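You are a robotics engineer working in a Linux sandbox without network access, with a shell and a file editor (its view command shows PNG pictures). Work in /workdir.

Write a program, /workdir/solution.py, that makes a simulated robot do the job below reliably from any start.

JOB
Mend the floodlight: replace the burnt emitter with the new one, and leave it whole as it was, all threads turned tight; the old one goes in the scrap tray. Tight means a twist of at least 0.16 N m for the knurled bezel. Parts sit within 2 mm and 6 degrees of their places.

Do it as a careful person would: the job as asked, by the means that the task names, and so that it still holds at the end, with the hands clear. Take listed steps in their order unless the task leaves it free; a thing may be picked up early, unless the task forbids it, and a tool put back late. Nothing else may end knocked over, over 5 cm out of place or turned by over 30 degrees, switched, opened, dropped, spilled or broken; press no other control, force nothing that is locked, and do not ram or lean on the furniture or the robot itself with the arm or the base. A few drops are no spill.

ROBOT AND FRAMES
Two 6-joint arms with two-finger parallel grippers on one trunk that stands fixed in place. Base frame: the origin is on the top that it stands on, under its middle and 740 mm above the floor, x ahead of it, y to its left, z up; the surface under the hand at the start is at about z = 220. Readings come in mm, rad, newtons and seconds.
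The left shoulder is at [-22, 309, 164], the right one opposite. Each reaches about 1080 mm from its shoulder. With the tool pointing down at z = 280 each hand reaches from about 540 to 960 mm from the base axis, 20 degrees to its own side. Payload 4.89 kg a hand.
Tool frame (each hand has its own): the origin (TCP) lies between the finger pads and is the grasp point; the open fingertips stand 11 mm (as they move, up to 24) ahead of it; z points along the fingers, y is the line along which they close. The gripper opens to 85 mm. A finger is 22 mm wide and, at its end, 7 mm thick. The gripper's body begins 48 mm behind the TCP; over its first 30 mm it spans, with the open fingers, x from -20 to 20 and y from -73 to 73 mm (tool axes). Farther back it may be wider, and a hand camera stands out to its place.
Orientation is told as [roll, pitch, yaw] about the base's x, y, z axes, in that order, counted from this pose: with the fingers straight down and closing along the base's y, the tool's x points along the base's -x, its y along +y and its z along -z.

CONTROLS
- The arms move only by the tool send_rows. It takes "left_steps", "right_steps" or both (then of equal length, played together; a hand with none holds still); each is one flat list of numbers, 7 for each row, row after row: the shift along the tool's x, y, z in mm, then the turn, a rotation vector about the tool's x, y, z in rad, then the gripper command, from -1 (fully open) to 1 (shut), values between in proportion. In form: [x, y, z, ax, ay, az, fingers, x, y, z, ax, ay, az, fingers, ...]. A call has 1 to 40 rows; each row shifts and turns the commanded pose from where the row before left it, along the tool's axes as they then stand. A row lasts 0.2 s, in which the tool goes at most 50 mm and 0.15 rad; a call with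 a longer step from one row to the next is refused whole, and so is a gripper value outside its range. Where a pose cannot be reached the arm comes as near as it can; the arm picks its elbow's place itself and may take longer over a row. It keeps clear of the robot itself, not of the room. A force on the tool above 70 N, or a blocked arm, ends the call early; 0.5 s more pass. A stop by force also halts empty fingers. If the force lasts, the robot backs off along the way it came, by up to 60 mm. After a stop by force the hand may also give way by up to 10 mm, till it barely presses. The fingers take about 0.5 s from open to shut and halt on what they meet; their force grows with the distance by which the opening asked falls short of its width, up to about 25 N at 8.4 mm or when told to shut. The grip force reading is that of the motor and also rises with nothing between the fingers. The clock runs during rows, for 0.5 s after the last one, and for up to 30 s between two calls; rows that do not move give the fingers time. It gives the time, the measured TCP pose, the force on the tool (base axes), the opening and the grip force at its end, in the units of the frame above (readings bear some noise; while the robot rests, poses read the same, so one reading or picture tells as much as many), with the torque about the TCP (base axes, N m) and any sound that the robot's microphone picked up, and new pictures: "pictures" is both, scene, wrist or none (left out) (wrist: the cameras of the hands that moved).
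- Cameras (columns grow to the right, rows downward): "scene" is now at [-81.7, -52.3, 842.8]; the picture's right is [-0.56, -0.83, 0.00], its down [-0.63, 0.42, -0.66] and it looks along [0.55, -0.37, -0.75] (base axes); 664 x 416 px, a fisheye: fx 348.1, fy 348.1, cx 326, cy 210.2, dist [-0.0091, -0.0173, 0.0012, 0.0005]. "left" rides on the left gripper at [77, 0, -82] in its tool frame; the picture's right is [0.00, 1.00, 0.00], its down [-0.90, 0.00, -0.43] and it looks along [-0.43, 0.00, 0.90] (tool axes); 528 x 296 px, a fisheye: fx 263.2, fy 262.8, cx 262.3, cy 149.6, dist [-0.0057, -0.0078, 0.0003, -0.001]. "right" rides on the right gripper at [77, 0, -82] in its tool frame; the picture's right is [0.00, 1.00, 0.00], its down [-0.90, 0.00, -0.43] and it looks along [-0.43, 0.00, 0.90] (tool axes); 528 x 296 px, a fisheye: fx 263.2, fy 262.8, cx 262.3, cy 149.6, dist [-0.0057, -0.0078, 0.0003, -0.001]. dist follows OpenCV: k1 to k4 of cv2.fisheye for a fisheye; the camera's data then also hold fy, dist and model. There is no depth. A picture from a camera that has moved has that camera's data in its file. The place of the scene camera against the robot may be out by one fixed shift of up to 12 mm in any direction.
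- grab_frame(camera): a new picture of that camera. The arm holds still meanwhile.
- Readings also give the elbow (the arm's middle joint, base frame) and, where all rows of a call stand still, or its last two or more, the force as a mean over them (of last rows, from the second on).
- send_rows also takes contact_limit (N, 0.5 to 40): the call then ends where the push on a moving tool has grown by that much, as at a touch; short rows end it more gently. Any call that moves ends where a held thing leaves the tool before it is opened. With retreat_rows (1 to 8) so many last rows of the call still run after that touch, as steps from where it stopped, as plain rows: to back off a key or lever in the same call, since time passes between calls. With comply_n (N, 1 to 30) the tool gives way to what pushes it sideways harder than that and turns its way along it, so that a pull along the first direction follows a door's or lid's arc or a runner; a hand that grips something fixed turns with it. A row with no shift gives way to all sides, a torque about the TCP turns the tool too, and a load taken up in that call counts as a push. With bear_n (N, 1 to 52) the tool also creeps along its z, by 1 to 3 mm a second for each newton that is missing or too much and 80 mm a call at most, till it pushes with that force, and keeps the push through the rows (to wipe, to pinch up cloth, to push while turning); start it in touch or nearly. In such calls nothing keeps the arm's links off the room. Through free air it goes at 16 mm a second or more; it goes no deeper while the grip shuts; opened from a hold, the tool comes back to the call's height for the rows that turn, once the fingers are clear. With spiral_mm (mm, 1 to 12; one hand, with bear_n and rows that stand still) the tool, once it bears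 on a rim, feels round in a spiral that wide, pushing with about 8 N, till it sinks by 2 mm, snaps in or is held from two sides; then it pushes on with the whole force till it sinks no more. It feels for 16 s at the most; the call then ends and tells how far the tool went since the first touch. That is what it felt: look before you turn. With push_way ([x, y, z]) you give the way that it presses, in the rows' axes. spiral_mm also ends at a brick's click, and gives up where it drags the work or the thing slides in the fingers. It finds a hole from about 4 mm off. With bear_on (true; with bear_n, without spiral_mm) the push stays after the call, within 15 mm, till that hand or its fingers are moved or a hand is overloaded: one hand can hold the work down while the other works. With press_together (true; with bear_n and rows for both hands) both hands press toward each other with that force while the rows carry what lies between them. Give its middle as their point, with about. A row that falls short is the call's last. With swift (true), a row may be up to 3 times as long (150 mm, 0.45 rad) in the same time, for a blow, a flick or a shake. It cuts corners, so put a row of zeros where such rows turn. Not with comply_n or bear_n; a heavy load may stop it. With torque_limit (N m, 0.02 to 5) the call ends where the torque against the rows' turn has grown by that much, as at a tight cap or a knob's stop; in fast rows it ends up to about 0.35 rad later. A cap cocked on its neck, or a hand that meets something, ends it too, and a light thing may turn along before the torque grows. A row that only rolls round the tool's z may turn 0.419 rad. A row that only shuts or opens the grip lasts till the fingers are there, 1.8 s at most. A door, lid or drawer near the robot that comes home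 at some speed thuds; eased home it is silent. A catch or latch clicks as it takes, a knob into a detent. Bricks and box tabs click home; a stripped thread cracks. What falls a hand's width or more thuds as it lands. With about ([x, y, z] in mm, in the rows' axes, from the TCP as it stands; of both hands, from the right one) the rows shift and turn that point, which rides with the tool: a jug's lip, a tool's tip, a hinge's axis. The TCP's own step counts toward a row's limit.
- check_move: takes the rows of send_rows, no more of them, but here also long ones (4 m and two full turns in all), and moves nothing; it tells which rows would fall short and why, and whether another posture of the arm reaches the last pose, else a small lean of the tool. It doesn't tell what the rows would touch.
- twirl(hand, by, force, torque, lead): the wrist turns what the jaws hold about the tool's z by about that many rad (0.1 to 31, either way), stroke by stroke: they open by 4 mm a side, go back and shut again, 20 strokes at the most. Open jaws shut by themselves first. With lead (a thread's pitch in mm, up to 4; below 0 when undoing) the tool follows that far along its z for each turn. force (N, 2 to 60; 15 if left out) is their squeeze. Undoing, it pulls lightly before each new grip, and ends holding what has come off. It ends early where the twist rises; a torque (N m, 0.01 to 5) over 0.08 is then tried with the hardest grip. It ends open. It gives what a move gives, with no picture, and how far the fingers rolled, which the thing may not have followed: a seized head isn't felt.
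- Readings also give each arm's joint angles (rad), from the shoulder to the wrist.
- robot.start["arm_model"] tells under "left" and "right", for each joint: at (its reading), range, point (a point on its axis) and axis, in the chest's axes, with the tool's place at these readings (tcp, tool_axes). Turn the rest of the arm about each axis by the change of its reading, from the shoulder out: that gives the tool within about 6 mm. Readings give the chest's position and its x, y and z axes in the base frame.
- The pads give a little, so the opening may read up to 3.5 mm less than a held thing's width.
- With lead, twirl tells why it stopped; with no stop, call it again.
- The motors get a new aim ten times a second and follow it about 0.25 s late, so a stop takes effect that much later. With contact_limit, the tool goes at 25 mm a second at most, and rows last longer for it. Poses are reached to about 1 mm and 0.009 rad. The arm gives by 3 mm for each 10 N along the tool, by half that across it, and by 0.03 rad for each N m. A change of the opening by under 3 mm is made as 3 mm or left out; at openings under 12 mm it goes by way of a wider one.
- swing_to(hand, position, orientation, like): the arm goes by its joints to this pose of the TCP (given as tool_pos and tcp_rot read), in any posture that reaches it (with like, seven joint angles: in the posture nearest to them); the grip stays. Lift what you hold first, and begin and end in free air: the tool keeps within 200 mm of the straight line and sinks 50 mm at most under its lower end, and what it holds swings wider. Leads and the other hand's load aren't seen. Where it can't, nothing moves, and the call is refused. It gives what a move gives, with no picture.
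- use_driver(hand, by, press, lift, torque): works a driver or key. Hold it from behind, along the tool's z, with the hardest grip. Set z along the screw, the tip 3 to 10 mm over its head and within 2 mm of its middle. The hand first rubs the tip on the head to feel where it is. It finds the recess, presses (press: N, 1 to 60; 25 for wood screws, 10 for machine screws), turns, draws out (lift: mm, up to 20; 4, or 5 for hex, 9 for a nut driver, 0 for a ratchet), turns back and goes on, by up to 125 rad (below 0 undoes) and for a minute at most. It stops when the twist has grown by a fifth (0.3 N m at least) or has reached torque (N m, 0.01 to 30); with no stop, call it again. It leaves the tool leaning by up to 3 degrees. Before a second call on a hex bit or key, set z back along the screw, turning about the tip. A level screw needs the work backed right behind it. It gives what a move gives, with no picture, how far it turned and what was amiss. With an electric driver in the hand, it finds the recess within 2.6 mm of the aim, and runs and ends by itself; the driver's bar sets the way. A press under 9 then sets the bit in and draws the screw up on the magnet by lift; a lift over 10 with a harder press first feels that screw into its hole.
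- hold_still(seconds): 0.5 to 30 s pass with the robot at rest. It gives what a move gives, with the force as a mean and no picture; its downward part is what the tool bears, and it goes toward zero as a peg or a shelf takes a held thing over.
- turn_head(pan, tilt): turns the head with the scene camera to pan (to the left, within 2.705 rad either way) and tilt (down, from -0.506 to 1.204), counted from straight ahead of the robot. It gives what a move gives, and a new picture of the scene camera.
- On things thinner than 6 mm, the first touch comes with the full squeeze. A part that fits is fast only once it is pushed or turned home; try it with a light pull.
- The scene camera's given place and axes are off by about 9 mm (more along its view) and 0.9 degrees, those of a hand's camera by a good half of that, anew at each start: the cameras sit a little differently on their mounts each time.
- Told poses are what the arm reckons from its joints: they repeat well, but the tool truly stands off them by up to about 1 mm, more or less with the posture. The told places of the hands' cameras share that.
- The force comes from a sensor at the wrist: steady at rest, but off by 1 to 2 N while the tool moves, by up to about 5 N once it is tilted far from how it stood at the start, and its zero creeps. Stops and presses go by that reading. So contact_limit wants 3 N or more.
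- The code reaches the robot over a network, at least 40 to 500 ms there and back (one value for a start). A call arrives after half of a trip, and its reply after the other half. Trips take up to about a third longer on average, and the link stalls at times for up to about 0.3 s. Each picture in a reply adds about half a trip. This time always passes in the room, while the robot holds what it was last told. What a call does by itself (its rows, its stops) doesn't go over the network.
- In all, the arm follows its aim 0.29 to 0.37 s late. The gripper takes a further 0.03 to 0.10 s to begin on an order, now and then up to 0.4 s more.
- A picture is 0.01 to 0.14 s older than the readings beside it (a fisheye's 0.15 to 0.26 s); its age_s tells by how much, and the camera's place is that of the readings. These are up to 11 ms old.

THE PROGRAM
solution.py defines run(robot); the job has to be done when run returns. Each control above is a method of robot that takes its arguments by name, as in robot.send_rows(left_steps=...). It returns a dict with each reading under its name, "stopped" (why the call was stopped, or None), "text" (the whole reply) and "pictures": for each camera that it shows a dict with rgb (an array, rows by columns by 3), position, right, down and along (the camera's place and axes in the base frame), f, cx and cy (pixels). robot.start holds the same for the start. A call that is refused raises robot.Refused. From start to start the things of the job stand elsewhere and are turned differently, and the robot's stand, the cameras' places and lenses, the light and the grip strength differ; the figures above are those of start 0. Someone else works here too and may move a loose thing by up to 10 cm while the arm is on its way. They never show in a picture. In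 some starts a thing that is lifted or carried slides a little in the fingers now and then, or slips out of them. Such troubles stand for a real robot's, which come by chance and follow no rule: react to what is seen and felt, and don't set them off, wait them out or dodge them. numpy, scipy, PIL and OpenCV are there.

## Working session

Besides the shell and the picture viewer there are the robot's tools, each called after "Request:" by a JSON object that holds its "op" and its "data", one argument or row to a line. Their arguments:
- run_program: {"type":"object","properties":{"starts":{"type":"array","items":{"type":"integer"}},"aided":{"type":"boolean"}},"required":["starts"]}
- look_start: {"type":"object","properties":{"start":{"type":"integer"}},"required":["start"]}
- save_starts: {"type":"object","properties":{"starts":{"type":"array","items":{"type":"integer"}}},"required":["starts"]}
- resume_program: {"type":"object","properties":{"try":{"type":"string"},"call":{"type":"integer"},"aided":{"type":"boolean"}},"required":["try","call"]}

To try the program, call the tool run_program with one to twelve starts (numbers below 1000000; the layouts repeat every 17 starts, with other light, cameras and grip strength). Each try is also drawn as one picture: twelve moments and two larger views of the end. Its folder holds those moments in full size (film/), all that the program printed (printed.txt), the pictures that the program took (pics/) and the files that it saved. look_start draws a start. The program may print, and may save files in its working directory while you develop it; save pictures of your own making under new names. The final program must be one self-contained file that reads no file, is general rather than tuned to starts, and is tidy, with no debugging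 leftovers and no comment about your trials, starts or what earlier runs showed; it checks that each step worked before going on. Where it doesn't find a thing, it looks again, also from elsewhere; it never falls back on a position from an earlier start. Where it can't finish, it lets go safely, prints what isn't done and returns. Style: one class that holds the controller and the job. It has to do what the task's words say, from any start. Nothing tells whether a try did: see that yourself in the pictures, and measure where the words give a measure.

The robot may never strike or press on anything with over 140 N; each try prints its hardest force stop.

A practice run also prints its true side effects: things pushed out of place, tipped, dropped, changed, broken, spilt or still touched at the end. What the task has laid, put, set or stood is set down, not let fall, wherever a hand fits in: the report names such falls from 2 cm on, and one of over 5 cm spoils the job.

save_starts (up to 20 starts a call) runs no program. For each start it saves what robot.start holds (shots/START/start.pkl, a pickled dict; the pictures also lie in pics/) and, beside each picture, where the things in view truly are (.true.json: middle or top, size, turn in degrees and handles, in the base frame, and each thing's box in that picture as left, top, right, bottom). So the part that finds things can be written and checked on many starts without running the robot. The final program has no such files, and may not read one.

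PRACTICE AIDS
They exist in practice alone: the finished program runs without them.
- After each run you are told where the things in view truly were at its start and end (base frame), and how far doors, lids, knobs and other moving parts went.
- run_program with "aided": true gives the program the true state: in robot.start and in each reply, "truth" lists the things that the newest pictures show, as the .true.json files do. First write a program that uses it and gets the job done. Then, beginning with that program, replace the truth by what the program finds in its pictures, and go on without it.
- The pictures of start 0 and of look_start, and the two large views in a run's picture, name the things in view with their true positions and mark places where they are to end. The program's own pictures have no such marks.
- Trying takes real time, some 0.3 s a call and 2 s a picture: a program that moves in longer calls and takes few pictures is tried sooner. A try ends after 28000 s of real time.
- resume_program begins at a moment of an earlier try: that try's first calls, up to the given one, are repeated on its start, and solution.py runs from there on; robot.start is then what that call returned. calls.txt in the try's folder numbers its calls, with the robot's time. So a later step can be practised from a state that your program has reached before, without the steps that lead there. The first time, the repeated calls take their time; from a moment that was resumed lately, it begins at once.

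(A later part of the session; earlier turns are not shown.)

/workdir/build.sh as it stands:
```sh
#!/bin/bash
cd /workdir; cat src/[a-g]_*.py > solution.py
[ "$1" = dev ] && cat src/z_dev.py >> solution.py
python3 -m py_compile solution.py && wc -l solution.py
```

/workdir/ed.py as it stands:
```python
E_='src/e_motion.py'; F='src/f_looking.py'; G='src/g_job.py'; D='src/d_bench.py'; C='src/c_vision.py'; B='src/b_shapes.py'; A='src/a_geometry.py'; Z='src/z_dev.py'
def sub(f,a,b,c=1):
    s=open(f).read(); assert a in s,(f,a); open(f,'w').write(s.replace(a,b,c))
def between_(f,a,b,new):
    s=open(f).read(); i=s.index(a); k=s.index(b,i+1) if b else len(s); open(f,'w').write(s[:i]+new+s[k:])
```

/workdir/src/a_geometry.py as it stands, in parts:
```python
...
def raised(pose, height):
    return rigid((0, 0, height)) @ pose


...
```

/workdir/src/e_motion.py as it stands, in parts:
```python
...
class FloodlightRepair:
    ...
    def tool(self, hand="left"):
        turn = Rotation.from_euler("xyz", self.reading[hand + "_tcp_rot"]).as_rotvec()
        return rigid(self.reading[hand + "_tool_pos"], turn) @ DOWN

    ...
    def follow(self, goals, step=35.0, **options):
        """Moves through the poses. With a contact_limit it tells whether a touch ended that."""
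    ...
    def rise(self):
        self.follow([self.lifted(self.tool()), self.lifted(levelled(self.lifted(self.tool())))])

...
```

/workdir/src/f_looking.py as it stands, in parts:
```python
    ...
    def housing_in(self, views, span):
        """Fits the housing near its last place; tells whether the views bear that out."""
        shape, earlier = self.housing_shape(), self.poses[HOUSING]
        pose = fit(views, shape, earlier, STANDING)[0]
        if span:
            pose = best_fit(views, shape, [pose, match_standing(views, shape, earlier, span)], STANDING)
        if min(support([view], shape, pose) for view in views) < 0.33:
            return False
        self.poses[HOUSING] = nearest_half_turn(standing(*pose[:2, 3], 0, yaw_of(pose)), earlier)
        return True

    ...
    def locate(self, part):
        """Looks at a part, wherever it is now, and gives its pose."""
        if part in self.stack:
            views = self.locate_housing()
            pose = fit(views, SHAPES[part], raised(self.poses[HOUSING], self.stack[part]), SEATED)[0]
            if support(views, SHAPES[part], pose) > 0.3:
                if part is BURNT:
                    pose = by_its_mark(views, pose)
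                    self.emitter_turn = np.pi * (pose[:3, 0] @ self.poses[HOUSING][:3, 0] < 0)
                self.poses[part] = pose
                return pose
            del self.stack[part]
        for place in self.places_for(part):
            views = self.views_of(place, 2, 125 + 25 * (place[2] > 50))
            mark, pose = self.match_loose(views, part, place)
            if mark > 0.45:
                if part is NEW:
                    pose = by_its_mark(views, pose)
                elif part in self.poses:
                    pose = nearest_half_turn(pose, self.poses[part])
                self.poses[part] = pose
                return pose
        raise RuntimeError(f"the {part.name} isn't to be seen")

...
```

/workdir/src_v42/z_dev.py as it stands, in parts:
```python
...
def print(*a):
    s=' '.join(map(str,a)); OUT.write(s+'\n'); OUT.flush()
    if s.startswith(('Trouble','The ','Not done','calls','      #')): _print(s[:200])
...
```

```bash
cd /workdir; cat src/g_job.py src/z_dev.py; cat mkx.py pl.sh; cat exp.py
```

```text
    # ------------------------------------------------------------------------ handling

    def seat_of(self, part):
        return self.poses[HOUSING] @ standing(0, 0, part.seat, self.emitter_turn * (part is NEW))

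    def beyond_wrist(self, part, hold):
        """By what angle the wrist falls short of seating a part that is held so."""
        low, high = self.housing_yaws()
        yaw = tool_numbers(self.seat_of(part) @ inverse(hold))[5]
        return 0 if part is BEZEL else max(low - yaw, yaw - high, 0)

    def grasps_from_above(self, part, pose, to_seat):
        """Yields (cost, grasp) for an upright part.

        An emitter is taken with its pin holes beside the fingers, or else higher than the pins.
        """
        for yaw in YAWS:
            over_pins = part in (BURNT, NEW) and abs(np.cos(yaw - yaw_of(pose))) < 0.87
            grasp = pose @ hand_at(0, 0, part.depth + 5 * over_pins, yaw - yaw_of(pose))
            awkward = to_seat and self.beyond_wrist(part, inverse(grasp) @ pose) > 0
            yield 20 * over_pins + 25 * awkward, grasp

    def grasps_across(self, part, pose):
        """Yields (cost, grasp) for a fallen part: cheap if the wrist can turn it upright, else onto its side."""
        floor, tip = apply(pose, body_points(part))[:, 2].min(), fingertip(2 * part.radius)
        tips = box((-11, 11), (-part.radius - GAP, part.radius + GAP), (tip, tip))
        tipping = np.arctan2(part.radius, part.height / 2)
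        for spin, pitch in product(np.arange(36) * np.pi / 18, np.arange(-3.1, 3.15, 0.1)):
            grasp = backed(pose @ hand_at(0, 0, part.waist, spin, pitch), tip - 10)
            if PITCHES[0] < pitch_of(grasp[2, :3]) < PITCHES[1] and abs(grasp[2, 1]) < 0.4:
                lift = max(floor + 1.5 - apply(grasp, tips)[:, 2].min(), 0)
                tilt = abs(pitch - np.clip(pitch, *PITCHES))
                cost = 40 * (tilt > tipping - 0.2) + 40 * (tilt > np.pi - tipping - 0.1) + 15 * tilt
                if lift < 12:
                    yield cost + 3 * abs(pitch) + 20 * abs(grasp[2, 1]), raised(grasp, lift)

    def take(self, part, pose, to_seat=False):
        """Picks up the part that lies at the pose, and lifts it just clear."""
        width, grasps = part.width, self.grasps_from_above(part, pose, to_seat)
        if tilt_of(pose) > UPRIGHT:
            width, grasps = 2 * part.radius, self.grasps_across(part, pose)
        obstacles = self.obstacles(part)
        self.set_opening(width + GAP)
        grasp = self.go_to_best([
            (cost + abs(tool_numbers(grasp)[5] - self.yaw()) - 2 * self.room(grasp, width + GAP, obstacles),
             [backed(grasp, 45), grasp]) for cost, grasp in grasps])[-1]
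        view = self.look()
        seen = fit([view], SHAPES[part], pose, (2, 0, 0, 0.05))[0]
        if support([view], SHAPES[part], seen) < 0.25 or apart(seen, pose) > 2.5:
            raise RuntimeError(f"the {part.name} has been moved")
        if self.close_in(grasp, (18, 8, 0)):
            raise RuntimeError(f"the fingers met something on their way to the {part.name}")
        if part is LENS and BURNT in self.stack and np.linalg.norm((pose - self.seat_of(LENS))[:3, 3]) < 3:
            self.free_lens(grasp, pose)
        else:
            self.close_on(part, pose, width)
            self.ease_up()
        self.stack.pop(part, None)
        if pose[2, 3] < 3:
            self.clutter &= ~around(pose[:2, 3], part.radius + 8)

    def close_on(self, part, pose, width):
        self.set_opening(0)
        if abs(self.opening() - width) > 3.5:
            self.set_opening(width + GAP)
            raise RuntimeError(f"the fingers missed the {part.name}")
        self.held, self.hold = part, inverse(self.tool()) @ pose
        self.hold[1, 3] = 0
        return self.measure_hold([0])

    def ease_up(self):
        """Lifts the held part a little, and sets it back if more than its own weight hangs on it."""
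        start, force = self.tool(), self.reading["left_force"][2]
        self.follow([raised(start, 6)], step=2.0)
        if min(force, 0) - 2.5 > self.reading["left_force"][2]:
            part = self.held
            self.follow([start], step=2.0)
            self.let_go()
            raise RuntimeError(f"the {part.name} isn't free yet")

    def free_lens(self, grasp, pose):
        """Lifts the lens plate a little. While the emitter comes along, sets it back and works it loose."""
        for attempt in range(16):
            before = self.close_on(LENS, pose, LENS.width)
            start = self.tool()
            self.ease_up()
            if stub_is_gone(before, self.look(), start @ self.hold):
                return
            self.touch_down(start)
            self.send(WORK_LOOSE)
            self.let_go()
            self.follow([grasp @ rigid((0, 1.5 * (-1) ** attempt, 0))], step=2.0)
        raise RuntimeError("the emitter clings to the lens plate")

    def let_go(self):
        part, self.held = self.held, None
        self.poses[part] = self.tool() @ self.hold
        self.set_opening(self.opening() + GAP)
        self.send(2 * STILL)

    def go_over(self, places, floor, facing=None):
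        """Takes the held part over the best of these (cost, place) choices, to face that yaw there.

        Gives the tool's pose that sets it down, as upright as the wrist allows.
        """
        obstacles, options = self.obstacles(None), []
        pitch = np.clip(pitch_of(self.hold[:3, 2]), *PITCHES)
        for (cost, place), yaw in product(places, YAWS):
            spot = resting(self.held, hand_at(0, 0, 0, yaw, pitch) @ self.hold, (*place, floor))
            goal = spot @ inverse(self.hold)
            cost += 8 * abs(yaw - self.yaw()) if facing is None else 150 * abs(wrap(yaw_of(spot) - facing))
            options.append((cost - 20 * self.room(goal, self.opening() + GAP, obstacles),
                            [self.lifted(levelled(goal)) @ rigid((-25, 0, 0)), self.lifted(goal), goal]))
        return self.go_to_best(options)[-1]

    def free_places(self):
        """(cost, place) for bare spots on the bench where a hand can work, the nearest first."""
        taken = self.clutter | around(self.arm_base("right"), 190) | around(self.poses[HOUSING][:2, 3], 65)
        for part, pose in self.poses.items():
            if part is not self.held:
                taken |= around(pose[:2, 3], part.radius + 8)
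        room = ndimage.distance_transform_edt(np.pad(~taken, 1))[1:-1, 1:-1] * CELL
        places = BENCH[::12, ::12][(room[::12, ::12] > 52) & (BENCH[::12, ::12, 0] < 300)]
        costs = np.linalg.norm(places - self.tool()[:2, 3], axis=1)
        return [(costs[index], places[index]) for index in np.argsort(costs)[:12]]

    def set_aside(self, facing=None):
        """Sets the held part down on a bare spot of the bench."""
        for attempt in range(5):
            self.rise()
            spot = self.go_over(self.free_places(), 0, facing) @ self.hold
            if is_bare(self.look_past_load(), spot[:2, 3]) and self.stand(spot, 4 + 6 * attempt):
                return
            self.clutter |= around(spot[:2, 3], 35)
        raise RuntimeError(f"there is no bare spot for the {self.held.name}")

    def stand(self, spot, leeway):
        """Lowers the held part to that pose, and lets go if it bears within the leeway of it."""
        goal = spot @ inverse(self.hold)
        self.follow([self.lifted(goal)])
        if not self.follow([raised(goal, 12)], step=5.0, contact_limit=5):
            self.touch_down(goal)
        borne = self.tool()[2, 3] < goal[2, 3] + leeway
        if borne:
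            self.let_go()
        self.rise()
        return borne

    def seat(self, part):
        """Puts the held part on the housing, and lets go once it has sunk to its place."""
        rest = part.seat + (4 if part is BEZEL else 0)
        self.rise()
        if part is BEZEL:
            goals = [(abs(yaw - self.yaw()), standing(*self.poses[HOUSING][:2, 3], part.seat,
                                                      yaw + yaw_of(DOWN @ self.hold)) @ inverse(self.hold))
                     for yaw in np.linspace(*self.housing_yaws(), 7)]
        else:
            goals = [(turn, self.seat_of(part) @ standing(0, 0, 0, turn) @ inverse(self.hold))
                     for turn in (0, np.pi)]
        hover = TRAVEL_HEIGHT + 12 - part.seat
        poses = self.go_to_best([(cost, [raised(goal, hover) @ rigid((-40, 0, 0)), raised(goal, hover), goal])
                                 for cost, goal in goals])
        views = [self.look_past_load()]
        if not self.housing_in(views, 12):
            raise RuntimeError("the housing has been moved")
        target = poses[-1] @ self.hold
        for nudge in [(0, 0), (0.9, 0), (-0.9, 0), (0, 0.9), (0, -0.9)]:
            self.follow([poses[1]])
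            if not self.housing_in(views + [self.look_past_load()], 0):
                raise RuntimeError("the housing has been moved")
            housing = self.poses[HOUSING]
            if part is BEZEL:
                target = standing(*housing[:2, 3], rest, yaw_of(self.tool() @ self.hold))
            else:
                target = raised(nearest_half_turn(housing, target), rest)
            goal = target @ inverse(self.hold) @ rigid((*nudge, 0))
            mouth = (78 if part is NEW else 84.5) - rest
            if not self.close_in(goal, (mouth + 16, mouth + 9, mouth + 3)) and self.touch_down(goal) < 2.5:
                self.let_go()
                self.stack[part] = rest
                return
            self.follow([raised(self.tool(), mouth + 5)], step=4.0)
        raise RuntimeError(f"the {part.name} doesn't go on")

    # ------------------------------------------------------------------------ the thread

    def press_rim(self, yaw, press):
        """Presses the fingertips on the bezel's rim, so that the bench holds the housing.

        Gives the twist read in free air.
        """
        self.rise()
        self.set_opening(RIM_OPENING)
        self.go_to_best([(0, [hand_at(*self.poses[HOUSING][:2, 3], 140, yaw)])])
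        if not self.housing_in([self.look()], 6):
            raise RuntimeError("the floodlight has been moved")
        rim = self.stack[BEZEL] + 31.5 + fingertip(RIM_OPENING)
        self.close_in(hand_at(*self.poses[HOUSING][:2, 3], rim, yaw), (12, 4))
        zero = self.reading["left_wrist_torque"][2]
        self.send(8 * STILL, bear_n=press, bear_on=True)
        height = self.tool()[2, 3] + 0.02 * press  # the fingers give a little
        if self.reading["left_force"][2] < 0.7 * press or abs(height - rim) > 4:
            raise RuntimeError("the fingertips missed the bezel's rim")
        if self.rim_level is None:
            self.rim_level = height
        self.stack[BEZEL] = BEZEL.seat + height - self.rim_level
        return zero

    def turn_rim(self, angle, pace, press, **limit):
        """Turns the pressed bezel, above 0 to do it up; tells whether the twist ended that."""
        count, start = int(abs(angle) / pace) + 1, self.yaw()
        stopped = self.send(count * [[0, 0, 0, 0, 0, angle / count]], bear_n=press, bear_on=True, **limit)
        self.stack[BEZEL] += THREAD_LEAD * (self.yaw() - start)
        return "torque" in (stopped or "")

    def leave_rim(self):
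        for _ in range(3):
            if not self.send(3 * [[0, 0, -8, 0, 0, 0]]):
                return

    def bezel_rise(self):
        return self.stack[BEZEL] - BEZEL.seat

    def unscrew(self):
        self.locate_housing()
        low, high = self.housing_yaws()
        if self.bezel_rise() < 0.5:
            self.press_rim(low, 45)
            self.turn_rim(-min(0.8, high - low), 0.06, 45)
            self.leave_rim()
        for _ in range(int(25 / (high - low)) + 2):
            self.press_rim(low, 28)
            rubbed = self.turn_rim(low - high, 0.26, 28, torque_limit=0.12)
            self.leave_rim()
            if self.bezel_rise() > (3.2 if rubbed else 5.5):
                return

    def screw_down(self):
        self.locate_housing()
        low, high = self.housing_yaws()
        for _ in range(int(25 / (high - low)) + 4):
            self.press_rim(high, 28)
            limit = 0.3 if self.bezel_rise() > 3 else 0.12
            firm = self.turn_rim(high - low, 0.15, 28, torque_limit=limit)
            self.leave_rim()
            if firm and self.bezel_rise() < 1.2:
                return
        raise RuntimeError("the bezel doesn't run down its thread")

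    def tighten(self):
        """Does the bezel up till the wrist reads the twist. A light press lets the housing slip beyond that."""
        self.screw_down()
        for press in (28, 40):
            zero = self.press_rim(self.housing_yaws()[1], press)
            twist = 0.0
            for _ in range(8):
                self.turn_rim(np.clip((TIGHT - twist) / 6, 0.02, 0.05), 0.025, press)
                twist = self.reading["left_wrist_torque"][2] - zero
                if twist >= TIGHT:
                    break
            self.leave_rim()
            if twist >= TIGHT and self.bezel_rise() < 1.2:
                print(f"The bezel took {twist:.2f} N m.")
                return
        raise RuntimeError("the bezel doesn't come tight on its seat")

    # ------------------------------------------------------------------------ the job

    def fetch(self, part, to_seat):
        """Takes a part. One that has fallen over, or faces the wrong way for the wrist, is first stood right."""
        for _ in range(5):
            self.take(part, self.locate(part), to_seat)
            if not self.holds_upright():
                self.set_aside()
            elif to_seat and self.beyond_wrist(part, self.hold) > 0.1:
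                self.set_aside(facing=yaw_of(self.seat_of(part)))
            else:
                return
        raise RuntimeError(f"the {part.name} doesn't come upright")

    def take_off(self, part):
        if part is BEZEL and part in self.stack:
            self.unscrew()
        pose = self.locate(part)
        if apart(pose, self.poses[HOUSING]) < 60:
            self.take(part, pose)
            self.set_aside()

    def is_scrapped(self):
        return BURNT not in self.stack and over_tray(self.tray, middle_of(BURNT, self.locate(BURNT))[:2], -20)

    def scrap(self):
        self.locate_tray()
        if self.is_scrapped():
            return
        self.fetch(BURNT, to_seat=False)
        self.rise()
        places = [(np.hypot(x, y), apply(self.tray, (x, y, 0))[:2]) for x, y in product((0, -24, 24), (0, -12, 12))]
        spot = self.go_over(places, TRAY_FLOOR) @ self.hold
        view = self.look_past_load()
        seen = fit([view], TRAY_SHAPE, self.tray, STANDING)[0]
        if support([view], TRAY_SHAPE, seen) < 0.3 or not self.stand(spot, 10):
            raise RuntimeError("the scrap tray has been moved")
        if not self.is_scrapped():
            raise RuntimeError("the burnt emitter isn't in the tray")

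    def put_on(self, part):
        self.fetch(part, to_seat=True)
        self.seat(part)
        pose = inverse(self.poses[HOUSING]) @ self.locate(part)
        if part not in self.stack or abs(pose[2, 3] - self.stack[part]) > 2.5 or tilt_of(pose) > 0.07:
            raise RuntimeError(f"the {part.name} doesn't sit right")

    def persist(self, step, *parts):
        """Does a step, anew after each trouble; tells whether it got done."""
        for _ in range(6):
            try:
                if self.held:
                    self.set_aside()
                step(*parts)
                return True
            except (RuntimeError, self.robot.Refused) as trouble:
                print(f"Trouble: {trouble}.")
        return False

    def run(self):
        steps = [("move the right arm away", self.park_right_arm),
                 ("find the floodlight", self.find_floodlight),
                 ("find the new emitter", self.locate, NEW),
                 ("take the bezel off", self.take_off, BEZEL),
                 ("take the lens plate off", self.take_off, LENS),
                 ("put the burnt emitter in the scrap tray", self.scrap),
                 ("put the new emitter on", self.put_on, NEW),
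                 ("put the lens plate back", self.put_on, LENS),
                 ("put the bezel back", self.put_on, BEZEL),
                 ("tighten the bezel", self.tighten)]
        while steps and self.persist(*steps[0][1:]):
            steps.pop(0)
        self.rise()
        self.follow([raised(self.tool(), 80)])
        print("Not done: " + "; ".join(step[0] for step in steps) if steps else "The floodlight is mended.")


def run(robot):
    FloodlightRepair(robot).run()


# ---- development harness
import pickle, sys, time, traceback
np.set_printoptions(suppress=True, linewidth=200, precision=1)
LOG=[]; NOTES=[]; _print=print; OUT=open('full.txt','w')
def print(*a):
    s=' '.join(map(str,a)); OUT.write(s+'\n'); OUT.flush()
    if s.startswith(('Trouble','The ','Not done','calls','      #')): _print(s[:200])
TRUTH={}
def _fmt(x):
    if isinstance(x,Part): return x.name
    if isinstance(x,np.ndarray) and x.shape==(4,4): return f"<{x[:3,3].round(1)} y{np.degrees(yaw_of(x)):.1f} t{np.degrees(tilt_of(x)):.1f}>"
    if isinstance(x,float): return f"{x:.2f}"
    if isinstance(x,View): return 'view'
    if isinstance(x,(list,tuple)): return f"[{len(x)}]" if len(x)>3 or any(isinstance(q,(View,np.ndarray,tuple)) for q in x) else str(np.round(x,2))
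    return str(x)
def _truth():
    return ' '.join(f"{n[:3]}{[int(c) for c in TRUTH[n]['centre']]}{TRUTH[n]['yaw']:.0f}/{TRUTH[n]['tilt']}".replace(', ',',') for n in ('floodlight housing','knurled bezel','lens plate','burnt emitter','emitter') if n in TRUTH)
class Spy:
    def __init__(s,r): s.r=r; s.start=r.start; s.Refused=r.Refused; s.n=0; s.checks=0
    def __getattr__(s,k):
        def f(**kw):
            r=getattr(s.r,k)(**kw); s.n+=1
            if k=='check_move': s.checks+=1
            if k=='grab_frame':
                j=s.job
                for t in r.get('truth',[]): TRUTH[t['name']]=t
                names=[f.name for f in traceback.extract_stack() if f.name not in('f','w','look','persist','run','<module>')][-3:]
                LOG.append(dict(tag='/'.join(names),call=s.n,picture=r['pictures']['left'],tool=j.tool(),opening=j.opening(),truth=r.get('truth',[]),mount=j.mount,held=j.held and j.held.name,hold=j.hold,poses={p.name:q for p,q in j.poses.items()},stack={p.name:q for p,q in j.stack.items()},tray=j.tray))
            if k=='send_rows' and ('heard' in r['text'] or (r['stopped'] and 'as was asked' not in r['stopped'] and 'torque' not in r['stopped'] and not ('left the tool' in r['stopped'] and not s.job.held))): print(f"      #{s.n} {r['clock']:.0f}s",r['stopped'],r.get('sound'),[l for l in r['text'].split('\n') if 'heard' in l],np.round(r['left_tool_pos']))
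            return r
        return f
def _wrap(name,after=None):
    g=getattr(FloodlightRepair,name)
    def w(self,*a,**k):
        try: r=g(self,*a,**k)
        except RuntimeError as e:
            print(f"#{self.robot.n} {name}({', '.join(map(_fmt,a))}) !! {e} | {_truth() if name=='locate' else ''}"); raise
        print(f"#{self.robot.n} p{len(LOG)} {self.reading['clock']:.0f}s {name}({', '.join(map(_fmt,a))}) -> {_fmt(r)} {after(self) if after else ''}")
        return r
    setattr(FloodlightRepair,name,w)
_st=lambda j:f"z{j.tool()[2,3]:.1f} F{j.reading['left_force']} T{j.reading['left_wrist_torque'][2]} w{j.opening()}"
for n in ('take','seat','set_aside','stand','housing_yaws_','unscrew','screw_down','scrap','locate_tray','survey'):
    if hasattr(FloodlightRepair,n): _wrap(n)
_wrap('find_floodlight',lambda j:f"{_fmt(j.poses[HOUSING])} mount {j.mount[:3,3]} {np.degrees(turn_of(j.mount))}")
_wrap('locate',lambda j:_truth())
_wrap('housing_in',lambda j:_fmt(j.poses[HOUSING]))
_wrap('look_past_load',lambda j:_fmt(DOWN@j.hold))
for n in ('touch_down','press_rim','ease_up','close_on'): _wrap(n,_st)
_wrap('turn_rim',lambda j:_st(j)+f" rise {j.bezel_rise():.2f} yaw {j.yaw():.2f}")
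_sg=stub_is_gone
def stub_is_gone(*a):
    r=_sg(*a); print('stub_is_gone',r,_truth()); return r
def run(robot):
    r=Spy(robot); j=FloodlightRepair(r); r.job=j
    try: j.run()
    finally:
        print('calls',r.n,'checks',r.checks,'pics',len(LOG),_truth())
        pickle.dump(LOG,open('log.pkl','wb'))
# usage: mkx.py run logindex  -> solution.py = src + dev harness + state + exp.py
import sys,pickle,glob,numpy as np,subprocess
L=pickle.load(open(f'runs/{sys.argv[1]}/log.pkl','rb')); e=L[int(sys.argv[2])-1]
print('call',e['call'],e['tag'],list(e['poses']),e['stack'],e['held'],e['opening'])
code=''.join(open(f).read() for f in sorted(glob.glob('src/[a-g]_*.py'))+['src/z_dev.py'])
ls=lambda a:None if a is None else np.asarray(a).tolist()
code+=f'''
def restore(robot):
    r=Spy(robot); j=FloodlightRepair(r); r.job=j
    P={{p.name:p for p in SHAPES}}
    j.mount=np.array({ls(e['mount'])})
    j.poses={{P[k]:np.array(v) for k,v in { {k:ls(v) for k,v in e['poses'].items()} }.items()}}
    j.stack={{P[k]:v for k,v in { {k:float(v) for k,v in e['stack'].items()} }.items()}}
    j.grip=max(-1,1-2*{e['opening']}/85)
    r.start=dict(robot.start); r.start.setdefault('arm_model',{pickle.load(open(sorted(glob.glob('shots/*/start.pkl'))[0],'rb'))['arm_model']!r})
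    j.reading=r.send_rows(left_steps=j.steps(STILL))
    return j
def run(robot):
    j=restore(robot)
    try: experiment(j)
    finally: pickle.dump(LOG,open('log.pkl','wb'))
'''+open('exp.py').read()
open('solution.py','w').write(code); subprocess.run('python3 -m py_compile solution.py',shell=True)
#!/bin/bash
# usage: pl.sh run [from-pattern] [n]
grep -v "held thing left the tool" runs/$1/full.txt | grep -v "housing_in.*True" | grep -v "press_rim\|turn_rim" | sed 's/; the commanded pose is now the measured one//' | cut -c1-${W:-200}
def experiment(j):
    j.survey()
    j.put_on(NEW)
    j.locate(LENS)
    j.poses[LENS]=j.poses[LENS]@standing(0,0,0,np.pi)
    j.put_on(LENS)
    _print('half turned',_truth())
    j.take_off(LENS)
    for k in range(5):
        pose=j.locate(NEW)
        if pose[2,3]>30:
            j.take_off(NEW); pose=j.locate(NEW)
        j.set_opening(24)
        g=hand_at(pose[0,3],pose[1,3],0,-0.3,-0.45)
        g=raised(backed(g,22),11)
        j.go_to_best([(0,[backed(g,45),g])]); j.close_in(g,(18,8,0)); j.close_on(NEW,pose,8)
        j.go_to_best([(0,[hand_at(230,130,52,-1.57,1.4)])]); j.let_go(); j.rise()
        j.views_of(middle_of(NEW,j.poses[NEW])[:2],1)
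        _print(_truth())
        if TRUTH['emitter']['tilt']>90:
            j.views_of(TRUTH['emitter']['centre'],4); _print(len(LOG)); break
    j.survey()
```

```bash
cd /workdir; ls runs | tail -20; grep -n "housing_in\|press_rim\|turn_rim\|unscrew\|screw_down" runs/043_start5/full.txt | cut -c1-170 | head -120
```

```text
037_start14
038_start14
039_start14
040_start14
041_start14
042_start3
042_start4
042_start8
042_start9
043_start0
043_start1
043_start10
043_start2
043_start5
043_start7
044_start10
045_start10
046_start10
047_start10
048_start10
3:#35 p11 70s housing_in([2], 18) -> True <[ 130.1 -123.8    0. ] y103.3 t0.0>
4:#54 p12 86s housing_in([1], 6) -> True <[ 129.9 -123.8    0. ] y103.3 t0.0>
5:#57 p12 94s press_rim(-3.70, 45) -> 0.00 z109.3 F[-4.2, 7.7, 45.7] T0.02 w45.2
6:#58 p12 98s turn_rim(-0.80, 0.06, 45) -> False z109.4 F[0.2, 11.2, 46.4] T-0.08 w46.1 rise 0.19 yaw -2.90
7:#63 p13 104s housing_in([1], 6) -> True <[ 129.9 -123.5    0. ] y103.4 t0.0>
8:#66 p13 113s press_rim(-3.70, 28) -> 0.02 z109.3 F[-2.3, 4.3, 29.1] T0.01 w44.4
9:#67 p13 119s turn_rim(-4.90, 0.26, 28) -> False z110.6 F[-4.8, -7.4, 28.1] T-0.06 w44.4 rise 0.83 yaw 1.19
10:#72 p14 132s housing_in([1], 6) -> True <[ 134.3 -126.6    0. ] y107.1 t0.0>
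11:#75 p14 140s press_rim(-3.70, 28) -> 0.00 z111.0 F[-2.5, 6.3, 28.8] T-0.01 w44.1
12:#76 p14 147s turn_rim(-4.90, 0.26, 28) -> False z112.3 F[-4.4, -5.6, 29.0] T-0.05 w44.1 rise 2.53 yaw 1.20
13:#81 p15 160s housing_in([1], 6) -> True <[ 136.4 -129.3    0. ] y107.5 t0.0>
14:#84 p15 169s press_rim(-3.70, 28) -> 0.01 z111.6 F[-0.4, 2.9, 25.4] T0.03 w45.5
15:#85 p15 176s turn_rim(-4.90, 0.26, 28) -> False z112.5 F[-1.4, -8.2, 28.0] T-0.07 w44.7 rise 3.13 yaw 1.20
16:#90 p16 189s housing_in([1], 6) -> True <[ 138.4 -131.6    0. ] y108.1 t0.0>
17:#93 p16 197s press_rim(-3.70, 28) -> 0.00 z113.5 F[-2.3, 2.9, 27.4] T0.03 w43.2
18:#94 p16 203s turn_rim(-4.90, 0.26, 28) -> True z114.6 F[-0.1, 1.5, 7.5] T0.0 w43.5 rise 4.70 yaw -0.18
19:#95 p16 205s unscrew() -> None 
20:#102 p18 214s housing_in([2], 18) -> True <[ 138.8 -136.9    0. ] y110.8 t0.0>
29:#129 p22 265s housing_in([2], 18) -> True <[ 139.7 -137.2    0. ] y110.3 t0.0>
41:#167 p31 334s housing_in([2], 18) -> True <[ 139.7 -137.6    0. ] y111.0 t0.0>
57:#235 p42 445s housing_in([1], 12) -> True <[ 140.8 -137.6    0. ] y110.9 t0.0>
59:#237 p43 447s housing_in([2], 0) -> True <[ 140.8 -137.5    0. ] y110.7 t0.0>
62:#251 p45 473s housing_in([2], 18) -> True <[ 140.7 -137.3    0. ] y109.7 t0.0>
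69:#270 p49 508s housing_in([1], 12) -> True <[ 140.6 -137.1    0. ] y109.5 t0.0>
71:#272 p50 512s housing_in([2], 0) -> True <[ 140.6 -137.2    0. ] y109.8 t0.0>
74:#286 p52 538s housing_in([2], 18) -> True <[ 141.  -137.6    0. ] y110.7 t0.0>
81:#305 p56 571s housing_in([1], 12) -> True <[ 141.  -137.6    0. ] y110.3 t0.0>
83:#307 p57 574s housing_in([2], 0) -> True <[ 140.9 -137.6    0. ] y110.3 t0.0>
86:#321 p59 603s housing_in([2], 18) -> True <[ 141.5 -136.8    0. ] y111.0 t0.0>
88:#327 p61 612s housing_in([2], 18) -> True <[ 141.6 -137.     0. ] y111.0 t0.0>
89:#331 p62 621s housing_in([1], 6) -> True <[ 141.6 -136.8    0. ] y110.7 t0.0>
90:#334 p62 629s press_rim(1.20, 28) -> 0.03 z114.0 F[0.3, 6.5, 27.8] T0.01 w44.7
91:#335 p62 637s turn_rim(4.90, 0.15, 28) -> False z112.9 F[-1.2, 6.2, 27.8] T0.04 w44.1 rise 3.19 yaw -3.70
92:#340 p63 650s housing_in([1], 6) -> True <[ 142.5 -137.8    0. ] y109.7 t0.0>
93:#343 p63 657s press_rim(1.20, 28) -> 0.03 z113.2 F[1.0, 4.1, 26.6] T-0.02 w43.5
94:#344 p63 666s turn_rim(4.90, 0.15, 28) -> False z111.1 F[-4.6, 3.9, 27.5] T0.03 w45.2 rise 2.39 yaw -3.71
95:#349 p64 678s housing_in([1], 6) -> True <[ 144.4 -139.1    0. ] y108.7 t0.0>
96:#352 p64 687s press_rim(1.20, 28) -> 0.02 z111.6 F[1.0, 2.4, 26.2] T-0.02 w44.1
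97:#353 p64 697s turn_rim(4.90, 0.15, 28) -> False z110.5 F[5.6, 0.9, 27.1] T0.05 w44.4 rise 0.79 yaw -3.70
98:#358 p65 710s housing_in([1], 6) -> True <[ 147.6 -142.4    0. ] y104.8 t0.0>
99:#361 p65 718s press_rim(1.20, 28) -> 0.01 z110.6 F[0.6, 3.1, 27.0] T0.01 w44.1
100:#362 p65 725s turn_rim(4.90, 0.15, 28) -> True z110.0 F[0.1, -0.3, 3.4] T-0.03 w42.3 rise -0.12 yaw -3.30
101:#363 p65 727s screw_down() -> None 
102:#366 p66 736s housing_in([1], 6) -> True <[ 148.4 -147.3    0. ] y91.7 t0.0>
103:#369 p66 744s press_rim(1.20, 28) -> 0.00 z109.8 F[1.1, 6.5, 28.1] T-0.04 w44.1
104:#370 p66 746s turn_rim(0.05, 0.03, 28) -> False z109.8 F[1.2, 3.1, 26.8] T0.44 w44.1 rise 0.15 yaw 1.16
```

```bash
cd /workdir; for r in runs/042_* runs/043_* runs/028* runs/030_start6; do [ -f $r/full.txt ] || continue; echo -n "$r: "; grep "housing_in.*True" $r/full.txt | sed 's/.*<//' | (head -1; tail -1) | tr '\n' ' ';  grep "housing_in.*True" $r/full.txt | sed 's/.*<//' | tail -1 | tr '\n' ' '; grep -c press_rim $r/full.txt; done
```

```text
runs/042_start3: [ 177.  -159.9    0. ] y91.6 t0.0> [ 178.9 -160.     0. ] y93.2 t0.0> 11
runs/042_start4: [ 144.8 -195.6    0. ] y-134.8 t0.0> [ 139.  -205.9    0. ] y-136.7 t0.0> 11
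runs/042_start8: [ 159.  -126.5    0. ] y137.1 t0.0> [ 161.3 -133.5    0. ] y140.5 t0.0> 11
runs/042_start9: [ 183.  -235.4    0. ] y53.4 t0.0> [ 185.4 -237.2    0. ] y50.7 t0.0> 11
runs/043_start0: [ 126.2 -208.8    0. ] y110.1 t0.0> [ 133.9 -224.     0. ] y110.6 t0.0> 11
runs/043_start1: [ 232.1 -241.2    0. ] y-96.0 t0.0> [ 233.2 -239.9    0. ] y-97.4 t0.0> 11
runs/043_start10: [ 222.8 -222.1    0. ] y-148.4 t0.0> [ 218.  -224.4    0. ] y-149.6 t0.0> 11
runs/043_start2: [ 156.5 -123.9    0. ] y133.3 t0.0> [ 156.5 -127.4    0. ] y130.1 t0.0> 10
runs/043_start5: [ 130.1 -123.8    0. ] y103.3 t0.0> [ 148.4 -147.3    0. ] y91.7 t0.0> 10
runs/043_start7: [ 67.3 102.6   0. ] y67.1 t0.0> [69.5 96.   0. ] y69.3 t0.0> 5
```

```bash
cd /workdir; ls runs/043_start5; sed -n 60,80p runs/043_start5/calls.txt | cut -c1-250; sed -n 345,362p runs/043_start5/calls.txt | cut -c1-250
```

```text
calls.txt
film
film.png
full.txt
log.pkl
pics
printed.txt
solution.py
60 100.8 s send_rows
61 101.2 s check_move
62 104.2 s send_rows
63 104.6 s grab_frame
64 107.5 s send_rows
65 109.4 s send_rows
66 112.8 s send_rows
67 119.3 s send_rows
68 120.9 s send_rows
69 122.7 s send_rows
70 123.1 s check_move
71 132.2 s send_rows
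72 132.7 s grab_frame
73 135.6 s send_rows
74 137.5 s send_rows
75 140.2 s send_rows
76 147.1 s send_rows
77 148.7 s send_rows
78 150.5 s send_rows
79 150.9 s check_move
80 160.0 s send_rows
345 667.2 s send_rows
346 669.0 s send_rows
347 669.4 s check_move
348 678.5 s send_rows
349 679.0 s grab_frame
350 681.9 s send_rows
351 683.8 s send_rows
352 687.1 s send_rows
353 697.3 s send_rows
354 698.7 s send_rows
355 700.4 s send_rows
356 700.8 s check_move
357 710.0 s send_rows
358 710.4 s grab_frame
359 713.3 s send_rows
360 715.2 s send_rows
361 717.9 s send_rows
362 725.3 s send_rows
```

```bash
cd /workdir; python3 - <<'E'
from ed import *
sub(F,"if mark > 0.45:","if mark > 0.42:")
sub(F,"for view in views) < 0.33:","for view in views) < (0.23 if self.held else 0.33):")
sub(G,"""    def persist(self, step, *parts):""","""    def withdraw(self):
        self.rise()
        self.follow([raised(self.tool(), 80)])

    def persist(self, step, *parts):""")
sub(G,'''        """Does a step, anew after each trouble; tells whether it got done."""''','''        """Does a step, begun with empty fingers, anew after each trouble; tells whether it got done."""''')
sub(G,"""        self.rise()
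        self.follow([raised(self.tool(), 80)])
        print("Not done""","""        self.persist(self.withdraw)
        print("Not done""")
sub(Z,'''_st=lambda j:f"z{j.tool()[2,3]:.1f}''','''_st=lambda j:f"{j.tool()[:3,3]}''')
E
./build.sh dev; grep -h Trouble runs/04[23]*/full.txt | sort | uniq -c
```

```text
1430 solution.py
      5 Trouble: the bezel isn't to be seen.
      1 Trouble: the bezel slipped out of the fingers.
      1 Trouble: the housing has been moved.
      1 Trouble: the lens plate has been moved.
      1 Trouble: the lens plate slipped out of the fingers.
```

Request:
{"op": "run_program", "data": {
  "starts": [7,12,13,14,15,16],
  "aided": true
}}

```text
start 7: the program ran to its end; ended at 858 s after 1597 calls; force stops 0; side effects: flood lenses is still touched; picture: runs/049_start7/film.png
truly, at the start (base frame, mm): floodlight housing middle [67.0, 105.0, 39.0], turned -113.0 degrees; emitter middle [144.0, -114.0, 12.0], turned -169.0 degrees; lens plate middle [67.0, 105.0, 78.0], turned -113.0 degrees; knurled bezel middle [67.0, 105.0, 72.0], turned -113.0 degrees; flood scrap top [172.0, -241.0, 4.0], turned 157.0 degrees; leaflet middle [487.0, 290.0, 133.0], turned -90.0 degrees; leaflet middle [451.0, -149.0, 133.0], turned -92.0 degrees; blue balun carton middle [208.0, 290.0, 8.0], turned -86.0 degrees; brown mailer right lid wing middle [280.0, 508.0, 2.0], turned to 0.0 degrees (shut 90.0, open 0.0)
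truly, at the end (base frame, mm): floodlight housing middle [72.0, 90.0, 39.0], turned -110.0 degrees; emitter middle [144.0, -114.0, 12.0], turned -169.0 degrees; lens plate middle [73.0, 90.0, 104.0], turned -108.0 degrees; knurled bezel middle [186.0, 116.0, 16.0], turned -106.0 degrees; burnt emitter middle [73.0, 90.0, 76.0], turned -110.0 degrees; flood scrap top [172.0, -241.0, 4.0], turned 157.0 degrees; ribbed block middle [138.0, -30.0, 8.0], turned -90.0 degrees; white keypad middle [28.0, -105.0, 8.0], turned -89.0 degrees; ribbed block middle [192.0, -105.0, 8.0], turned -100.0 degrees; blue balun carton middle [208.0, 290.0, 8.0], turned -86.0 degrees; brown mailer right inner wall middle [102.0, 415.0, 2.0], turned to 0.0 degrees (shut 90.0, open 0.0); scrap tray middle [172.0, -241.0, 14.0], turned 157.0 degrees; brown mailer right outer wall middle [102.0, 488.0, 2.0], turned to -0.0 degrees (shut 90.0, open 0.0); brown mailer right front ear middle [13.0, 500.0, 2.0], turned to -0.0 degrees (shut 90.0, open 0.0); leaflet middle [451.0, -149.0, 133.0], turned -92.0 degrees; brown mailer right back ear middle [191.0, 500.0, 2.0], turned to 0.0 degrees (shut 90.0, open 0.0)
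truly, parts that move: brown mailer right lid wing turns from 90 (shut) to 0 (open) degrees: 0 at the start, 0 to 0 on the way, 0 at the end; brown mailer right inner wall turns from 90 (shut) to 0 (open) degrees: 0 at the start, 0 to 0 on the way, 0 at the end; brown mailer right wall top turns from 90 (shut) to 0 (open) degrees: 0 at the start, 0 to 0 on the way, 0 at the end; brown mailer right outer wall turns from 90 (shut) to 0 (open) degrees: -0 at the start, -0 to -0 on the way, -0 at the end; brown mailer right front ear turns from 90 (shut) to 0 (open) degrees: -0 at the start, -0 to -0 on the way, -0 at the end; brown mailer right back ear turns from 90 (shut) to 0 (open) degrees: 0 at the start, 0 to 0 on the way, 0 at the end
Trouble: the place is out of reach.
Trouble: the place is out of reach.
Trouble: the place is out of reach.
Trouble: the place is out of reach.
Trouble: the place is out of reach.
Trouble: the place is out of reach.
Trouble: the place is out of reach.
Trouble: the place is out of reach.
Trouble: the place is out of reach.
Trouble: the place is out of reach.
Trouble: the place is out of reach.
Trouble: the place is out of reach.
Not done: take the lens plate off; put the burnt emitter in the scrap tray; put the new emitter on; put the lens plate back; put the bezel back; tighten the bezel
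calls 1597 checks 1483 pics 31 flo[72,90,39]-110/0 knu[186,116,16]-106/0 len[73,89,83]-110/1 bur[73,90,76]-110/0 emi[144,-114,12]-169/12

start 12: the program ran to its end; ended at 808 s after 476 calls; force stops 0; side effects: none; picture: runs/049_start12/film.png
truly, at the start (base frame, mm): floodlight housing middle [167.0, -182.0, 39.0], turned -168.0 degrees; emitter middle [145.0, -69.0, 13.0], turned -57.0 degrees; lens plate middle [167.0, -182.0, 78.0], turned -168.0 degrees; knurled bezel middle [167.0, -182.0, 72.0], turned -168.0 degrees; burnt emitter middle [167.0, -182.0, 77.0], turned -168.0 degrees; flood scrap top [251.0, -368.0, 4.0], turned -90.0 degrees; leaflet middle [475.0, -175.0, 133.0], turned -88.0 degrees; ribbed block middle [248.0, -30.0, 8.0], turned -90.0 degrees; ribbed block middle [131.0, -23.0, 8.0], turned -101.0 degrees; scrap tray middle [251.0, -368.0, 14.0], turned -90.0 degrees; leaflet middle [487.0, 290.0, 133.0], turned -90.0 degrees; top tool cabinet drawer middle [251.0, -900.0, 132.0], slid to 0.0 (shut 0.0, open 375.0)
truly, at the end (base frame, mm): floodlight housing middle [173.0, -202.0, 39.0], turned -165.0 degrees; emitter middle [172.0, -202.0, 76.0], turned -165.0 degrees; lens plate middle [173.0, -202.0, 77.0], turned -165.0 degrees; knurled bezel middle [173.0, -202.0, 71.0], turned 90.0 degrees; burnt emitter middle [254.0, -367.0, 12.0], turned -145.0 degrees; flood scrap top [251.0, -368.0, 4.0], turned -90.0 degrees; white keypad middle [28.0, -105.0, 8.0], turned -89.0 degrees; scrap tray middle [251.0, -368.0, 14.0], turned -90.0 degrees; ribbed block middle [131.0, -23.0, 8.0], turned -100.0 degrees; ribbed block middle [248.0, -30.0, 8.0], turned -90.0 degrees; leaflet middle [475.0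, -175.0, 133.0], turned -88.0 degrees
truly, parts that move: top tool cabinet drawer slides from 0 (shut) to 375 (open) mm: 0 at the start, 0 to 0 on the way, 0 at the end; brown mailer right inner wall turns from 90 (shut) to 0 (open) degrees: 0 at the start, 0 to 0 on the way, 0 at the end; brown mailer right wall top turns from 90 (shut) to 0 (open) degrees: 0 at the start, 0 to 0 on the way, 0 at the end
Trouble: the lens plate doesn't go on.
The bezel took 0.31 N m.
The floodlight is mended.
calls 476 checks 99 pics 89 flo[173,-202,39]-164/0 knu[173,-202,71]92/0 len[173,-201,77]-164/0 bur[254,-367,12]-145/0 emi[172,-202,76]-165/0

start 13: the program ran to its end; ended at 831 s after 499 calls; force stops 0; side effects: none; picture: runs/049_start13/film.png
truly, at the start (base frame, mm): floodlight housing middle [134.0, -245.0, 39.0], turned -43.0 degrees; emitter middle [213.0, -90.0, 8.0], turned 154.0 degrees; lens plate middle [134.0, -245.0, 78.0], turned -43.0 degrees; knurled bezel middle [134.0, -245.0, 72.0], turned -43.0 degrees; burnt emitter middle [134.0, -245.0, 77.0], turned -43.0 degrees; flood scrap top [274.0, -371.0, 4.0], turned -91.0 degrees; leaflet middle [471.0, -259.0, 133.0], turned -89.0 degrees; ribbed block middle [257.0, -55.0, 8.0], turned -53.0 degrees; ribbed block middle [169.0, -122.0, 8.0], turned -53.0 degrees; leaflet middle [487.0, 290.0, 133.0], turned -90.0 degrees; scrap tray middle [274.0, -371.0, 14.0], turned -91.0 degrees
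truly, at the end (base frame, mm): floodlight housing middle [132.0, -242.0, 39.0], turned -48.0 degrees; emitter middle [133.0, -242.0, 76.0], turned -48.0 degrees; lens plate middle [133.0, -242.0, 77.0], turned -48.0 degrees; knurled bezel middle [132.0, -242.0, 71.0], turned -162.0 degrees; burnt emitter middle [277.0, -369.0, 12.0], turned -46.0 degrees; flood scrap top [274.0, -371.0, 4.0], turned -91.0 degrees; ribbed block middle [169.0, -122.0, 8.0], turned -53.0 degrees; white keypad middle [28.0, -105.0, 8.0], turned -89.0 degrees; scrap tray middle [274.0, -371.0, 14.0], turned -91.0 degrees; ribbed block middle [257.0, -55.0, 8.0], turned -53.0 degrees; leaflet middle [471.0, -259.0, 133.0], turned -89.0 degrees
      #129 220s stopped in row 4 (left hand): the held thing left the tool; the commanded pose is now the measured one None [] [ 133. -244.  126.]
Trouble: the bezel slipped out of the fingers.
The bezel took 0.34 N m.
The floodlight is mended.
calls 499 checks 82 pics 100 flo[132,-242,39]-47/0 knu[132,-242,71]-161/0 len[133,-242,77]-47/0 bur[277,-369,12]-46/0 emi[133,-242,76]-47/0

start 14: the program ran to its end; ended at 742 s after 445 calls; force stops 0; side effects: none; picture: runs/049_start14/film.png
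truly, at the start (base frame, mm): floodlight housing middle [199.0, -193.0, 39.0], turned -71.0 degrees; emitter middle [168.0, -101.0, 8.0], turned -15.0 degrees; lens plate middle [199.0, -193.0, 78.0], turned -71.0 degrees; knurled bezel middle [199.0, -193.0, 72.0], turned -71.0 degrees; burnt emitter middle [199.0, -193.0, 77.0], turned -71.0 degrees; flood scrap top [268.0, -406.0, 4.0], turned -61.0 degrees; leaflet middle [467.0, -206.0, 133.0], turned -91.0 degrees; ribbed block middle [248.0, -30.0, 8.0], turned -90.0 degrees; leaflet middle [487.0, 290.0, 133.0], turned -90.0 degrees; top tool cabinet drawer middle [251.0, -900.0, 132.0], slid to 0.0 (shut 0.0, open 375.0)
truly, at the end (base frame, mm): floodlight housing middle [197.0, -202.0, 39.0], turned -72.0 degrees; emitter middle [196.0, -201.0, 76.0], turned -72.0 degrees; lens plate middle [197.0, -201.0, 77.0], turned -73.0 degrees; knurled bezel middle [197.0, -202.0, 71.0], turned -161.0 degrees; burnt emitter middle [270.0, -404.0, 12.0], turned -110.0 degrees; flood scrap top [268.0, -406.0, 4.0], turned -61.0 degrees; ribbed block middle [248.0, -30.0, 8.0], turned -90.0 degrees; ribbed block middle [138.0, -30.0, 8.0], turned -90.0 degrees; white keypad middle [28.0, -105.0, 8.0], turned -89.0 degrees; leaflet middle [467.0, -206.0, 133.0], turned -91.0 degrees; scrap tray middle [268.0, -406.0, 14.0], turned -61.0 degrees
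truly, parts that move: top tool cabinet drawer slides from 0 (shut) to 375 (open) mm: 0 at the start, 0 to 0 on the way, 0 at the end
Trouble: the lens plate doesn't go on.
The bezel took 0.33 N m.
The floodlight is mended.
calls 445 checks 84 pics 85 flo[197,-202,39]-72/0 knu[197,-202,71]-159/0 len[197,-201,77]-72/0 bur[270,-404,12]-110/0 emi[196,-201,76]-72/0

start 15: the program ran to its end; ended at 1224 s after 663 calls; force stops 0; side effects: none; picture: runs/049_start15/film.png
truly, at the start (base frame, mm): floodlight housing middle [160.0, -122.0, 39.0], turned -24.0 degrees; emitter middle [142.0, 34.0, 12.0], turned -179.0 degrees; lens plate middle [160.0, -122.0, 78.0], turned -24.0 degrees; knurled bezel middle [160.0, -122.0, 72.0], turned -24.0 degrees; burnt emitter middle [160.0, -122.0, 77.0], turned -24.0 degrees; flood scrap top [225.0, -304.0, 4.0], turned -65.0 degrees; leaflet middle [477.0, -233.0, 133.0], turned -90.0 degrees; ribbed block middle [248.0, -30.0, 8.0], turned -90.0 degrees; ribbed block middle [138.0, -21.0, 8.0], turned -57.0 degrees; leaflet middle [487.0, 290.0, 133.0], turned -90.0 degrees; scrap tray middle [225.0, -304.0, 14.0], turned -65.0 degrees
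truly, at the end (base frame, mm): floodlight housing middle [158.0, -125.0, 39.0], turned -24.0 degrees; emitter middle [155.0, -128.0, 81.0], turned -35.0 degrees; lens plate middle [187.0, 60.0, 6.0], turned -40.0 degrees; knurled bezel middle [278.0, -119.0, 16.0], turned -14.0 degrees; burnt emitter middle [227.0, -303.0, 12.0], turned -43.0 degrees; flood scrap top [225.0, -304.0, 4.0], turned -65.0 degrees; ribbed block middle [138.0, -22.0, 8.0], turned -57.0 degrees; ribbed block middle [248.0, -30.0, 8.0], turned -90.0 degrees; white keypad middle [28.0, -105.0, 8.0], turned -89.0 degrees; blue balun carton middle [208.0, 290.0, 8.0], turned -86.0 degrees; leaflet middle [487.0, 290.0, 133.0], turned -90.0 degrees; scrap tray middle [225.0, -304.0, 14.0], turned -65.0 degrees; brown mailer right inner wall middle [102.0, 415.0, 2.0], turned to 0.0 degrees (shut 90.0, open 0.0); leaflet middle [477.0, -233.0, 133.0], turned -90.0 degrees
truly, parts that move: brown mailer right inner wall turns from 90 (shut) to 0 (open) degrees: 0 at the start, 0 to 0 on the way, 0 at the end; brown mailer right wall top turns from 90 (shut) to 0 (open) degrees: 0 at the start, 0 to 0 on the way, 0 at the end; brown mailer right outer wall turns from 90 (shut) to 0 (open) degrees: -0 at the start, -0 to -0 on the way, -0 at the end; brown mailer right back ear turns from 90 (shut) to 0 (open) degrees: 0 at the start, 0 to 0 on the way, 0 at the end
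Trouble: the lens plate doesn't go on.
Trouble: the lens plate doesn't go on.
Trouble: the lens plate doesn't go on.
Trouble: the lens plate doesn't go on.
Trouble: the lens plate doesn't go on.
Trouble: the lens plate doesn't go on.
Not done: put the lens plate back; put the bezel back; tighten the bezel
calls 663 checks 94 pics 123 flo[158,-125,39]-24/0 knu[278,-119,16]-14/0 len[178,37,103]-42/1 bur[227,-303,12]-43/0 emi[155,-128,81]-35/14

start 16: the program ran to its end; ended at 754 s after 442 calls; force stops 0; side effects: none; picture: runs/049_start16/film.png
truly, at the start (base frame, mm): floodlight housing middle [179.0, -170.0, 39.0], turned -145.0 degrees; emitter middle [115.0, -54.0, 13.0], turned -86.0 degrees; lens plate middle [179.0, -170.0, 78.0], turned -145.0 degrees; knurled bezel middle [179.0, -170.0, 72.0], turned -145.0 degrees; burnt emitter middle [179.0, -170.0, 77.0], turned -145.0 degrees; flood scrap top [230.0, -401.0, 4.0], turned -87.0 degrees; leaflet middle [477.0, -195.0, 133.0], turned -91.0 degrees; ribbed block middle [248.0, -30.0, 8.0], turned -90.0 degrees; scrap tray middle [230.0, -401.0, 14.0], turned -87.0 degrees; ribbed block middle [121.0, -10.0, 8.0], turned -75.0 degrees; leaflet middle [487.0, 290.0, 133.0], turned -90.0 degrees
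truly, at the end (base frame, mm): floodlight housing middle [194.0, -186.0, 39.0], turned -142.0 degrees; emitter middle [194.0, -186.0, 77.0], turned -143.0 degrees; lens plate middle [194.0, -186.0, 78.0], turned -143.0 degrees; knurled bezel middle [194.0, -186.0, 72.0], turned -140.0 degrees; burnt emitter middle [232.0, -399.0, 12.0], turned -155.0 degrees; flood scrap top [230.0, -401.0, 4.0], turned -87.0 degrees; ribbed block middle [248.0, -30.0, 8.0], turned -90.0 degrees; white keypad middle [28.0, -105.0, 8.0], turned -89.0 degrees; ribbed block middle [121.0, -10.0, 8.0], turned -75.0 degrees; scrap tray middle [230.0, -401.0, 14.0], turned -87.0 degrees; leaflet middle [477.0, -195.0, 133.0], turned -91.0 degrees
Trouble: the bezel has been moved.
The bezel took 0.42 N m.
The floodlight is mended.
calls 442 checks 103 pics 87 flo[194,-185,39]-141/0 knu[194,-185,72]-138/0 len[194,-185,78]-141/0 bur[232,-399,12]-155/0 emi[193,-185,77]-141/0
```

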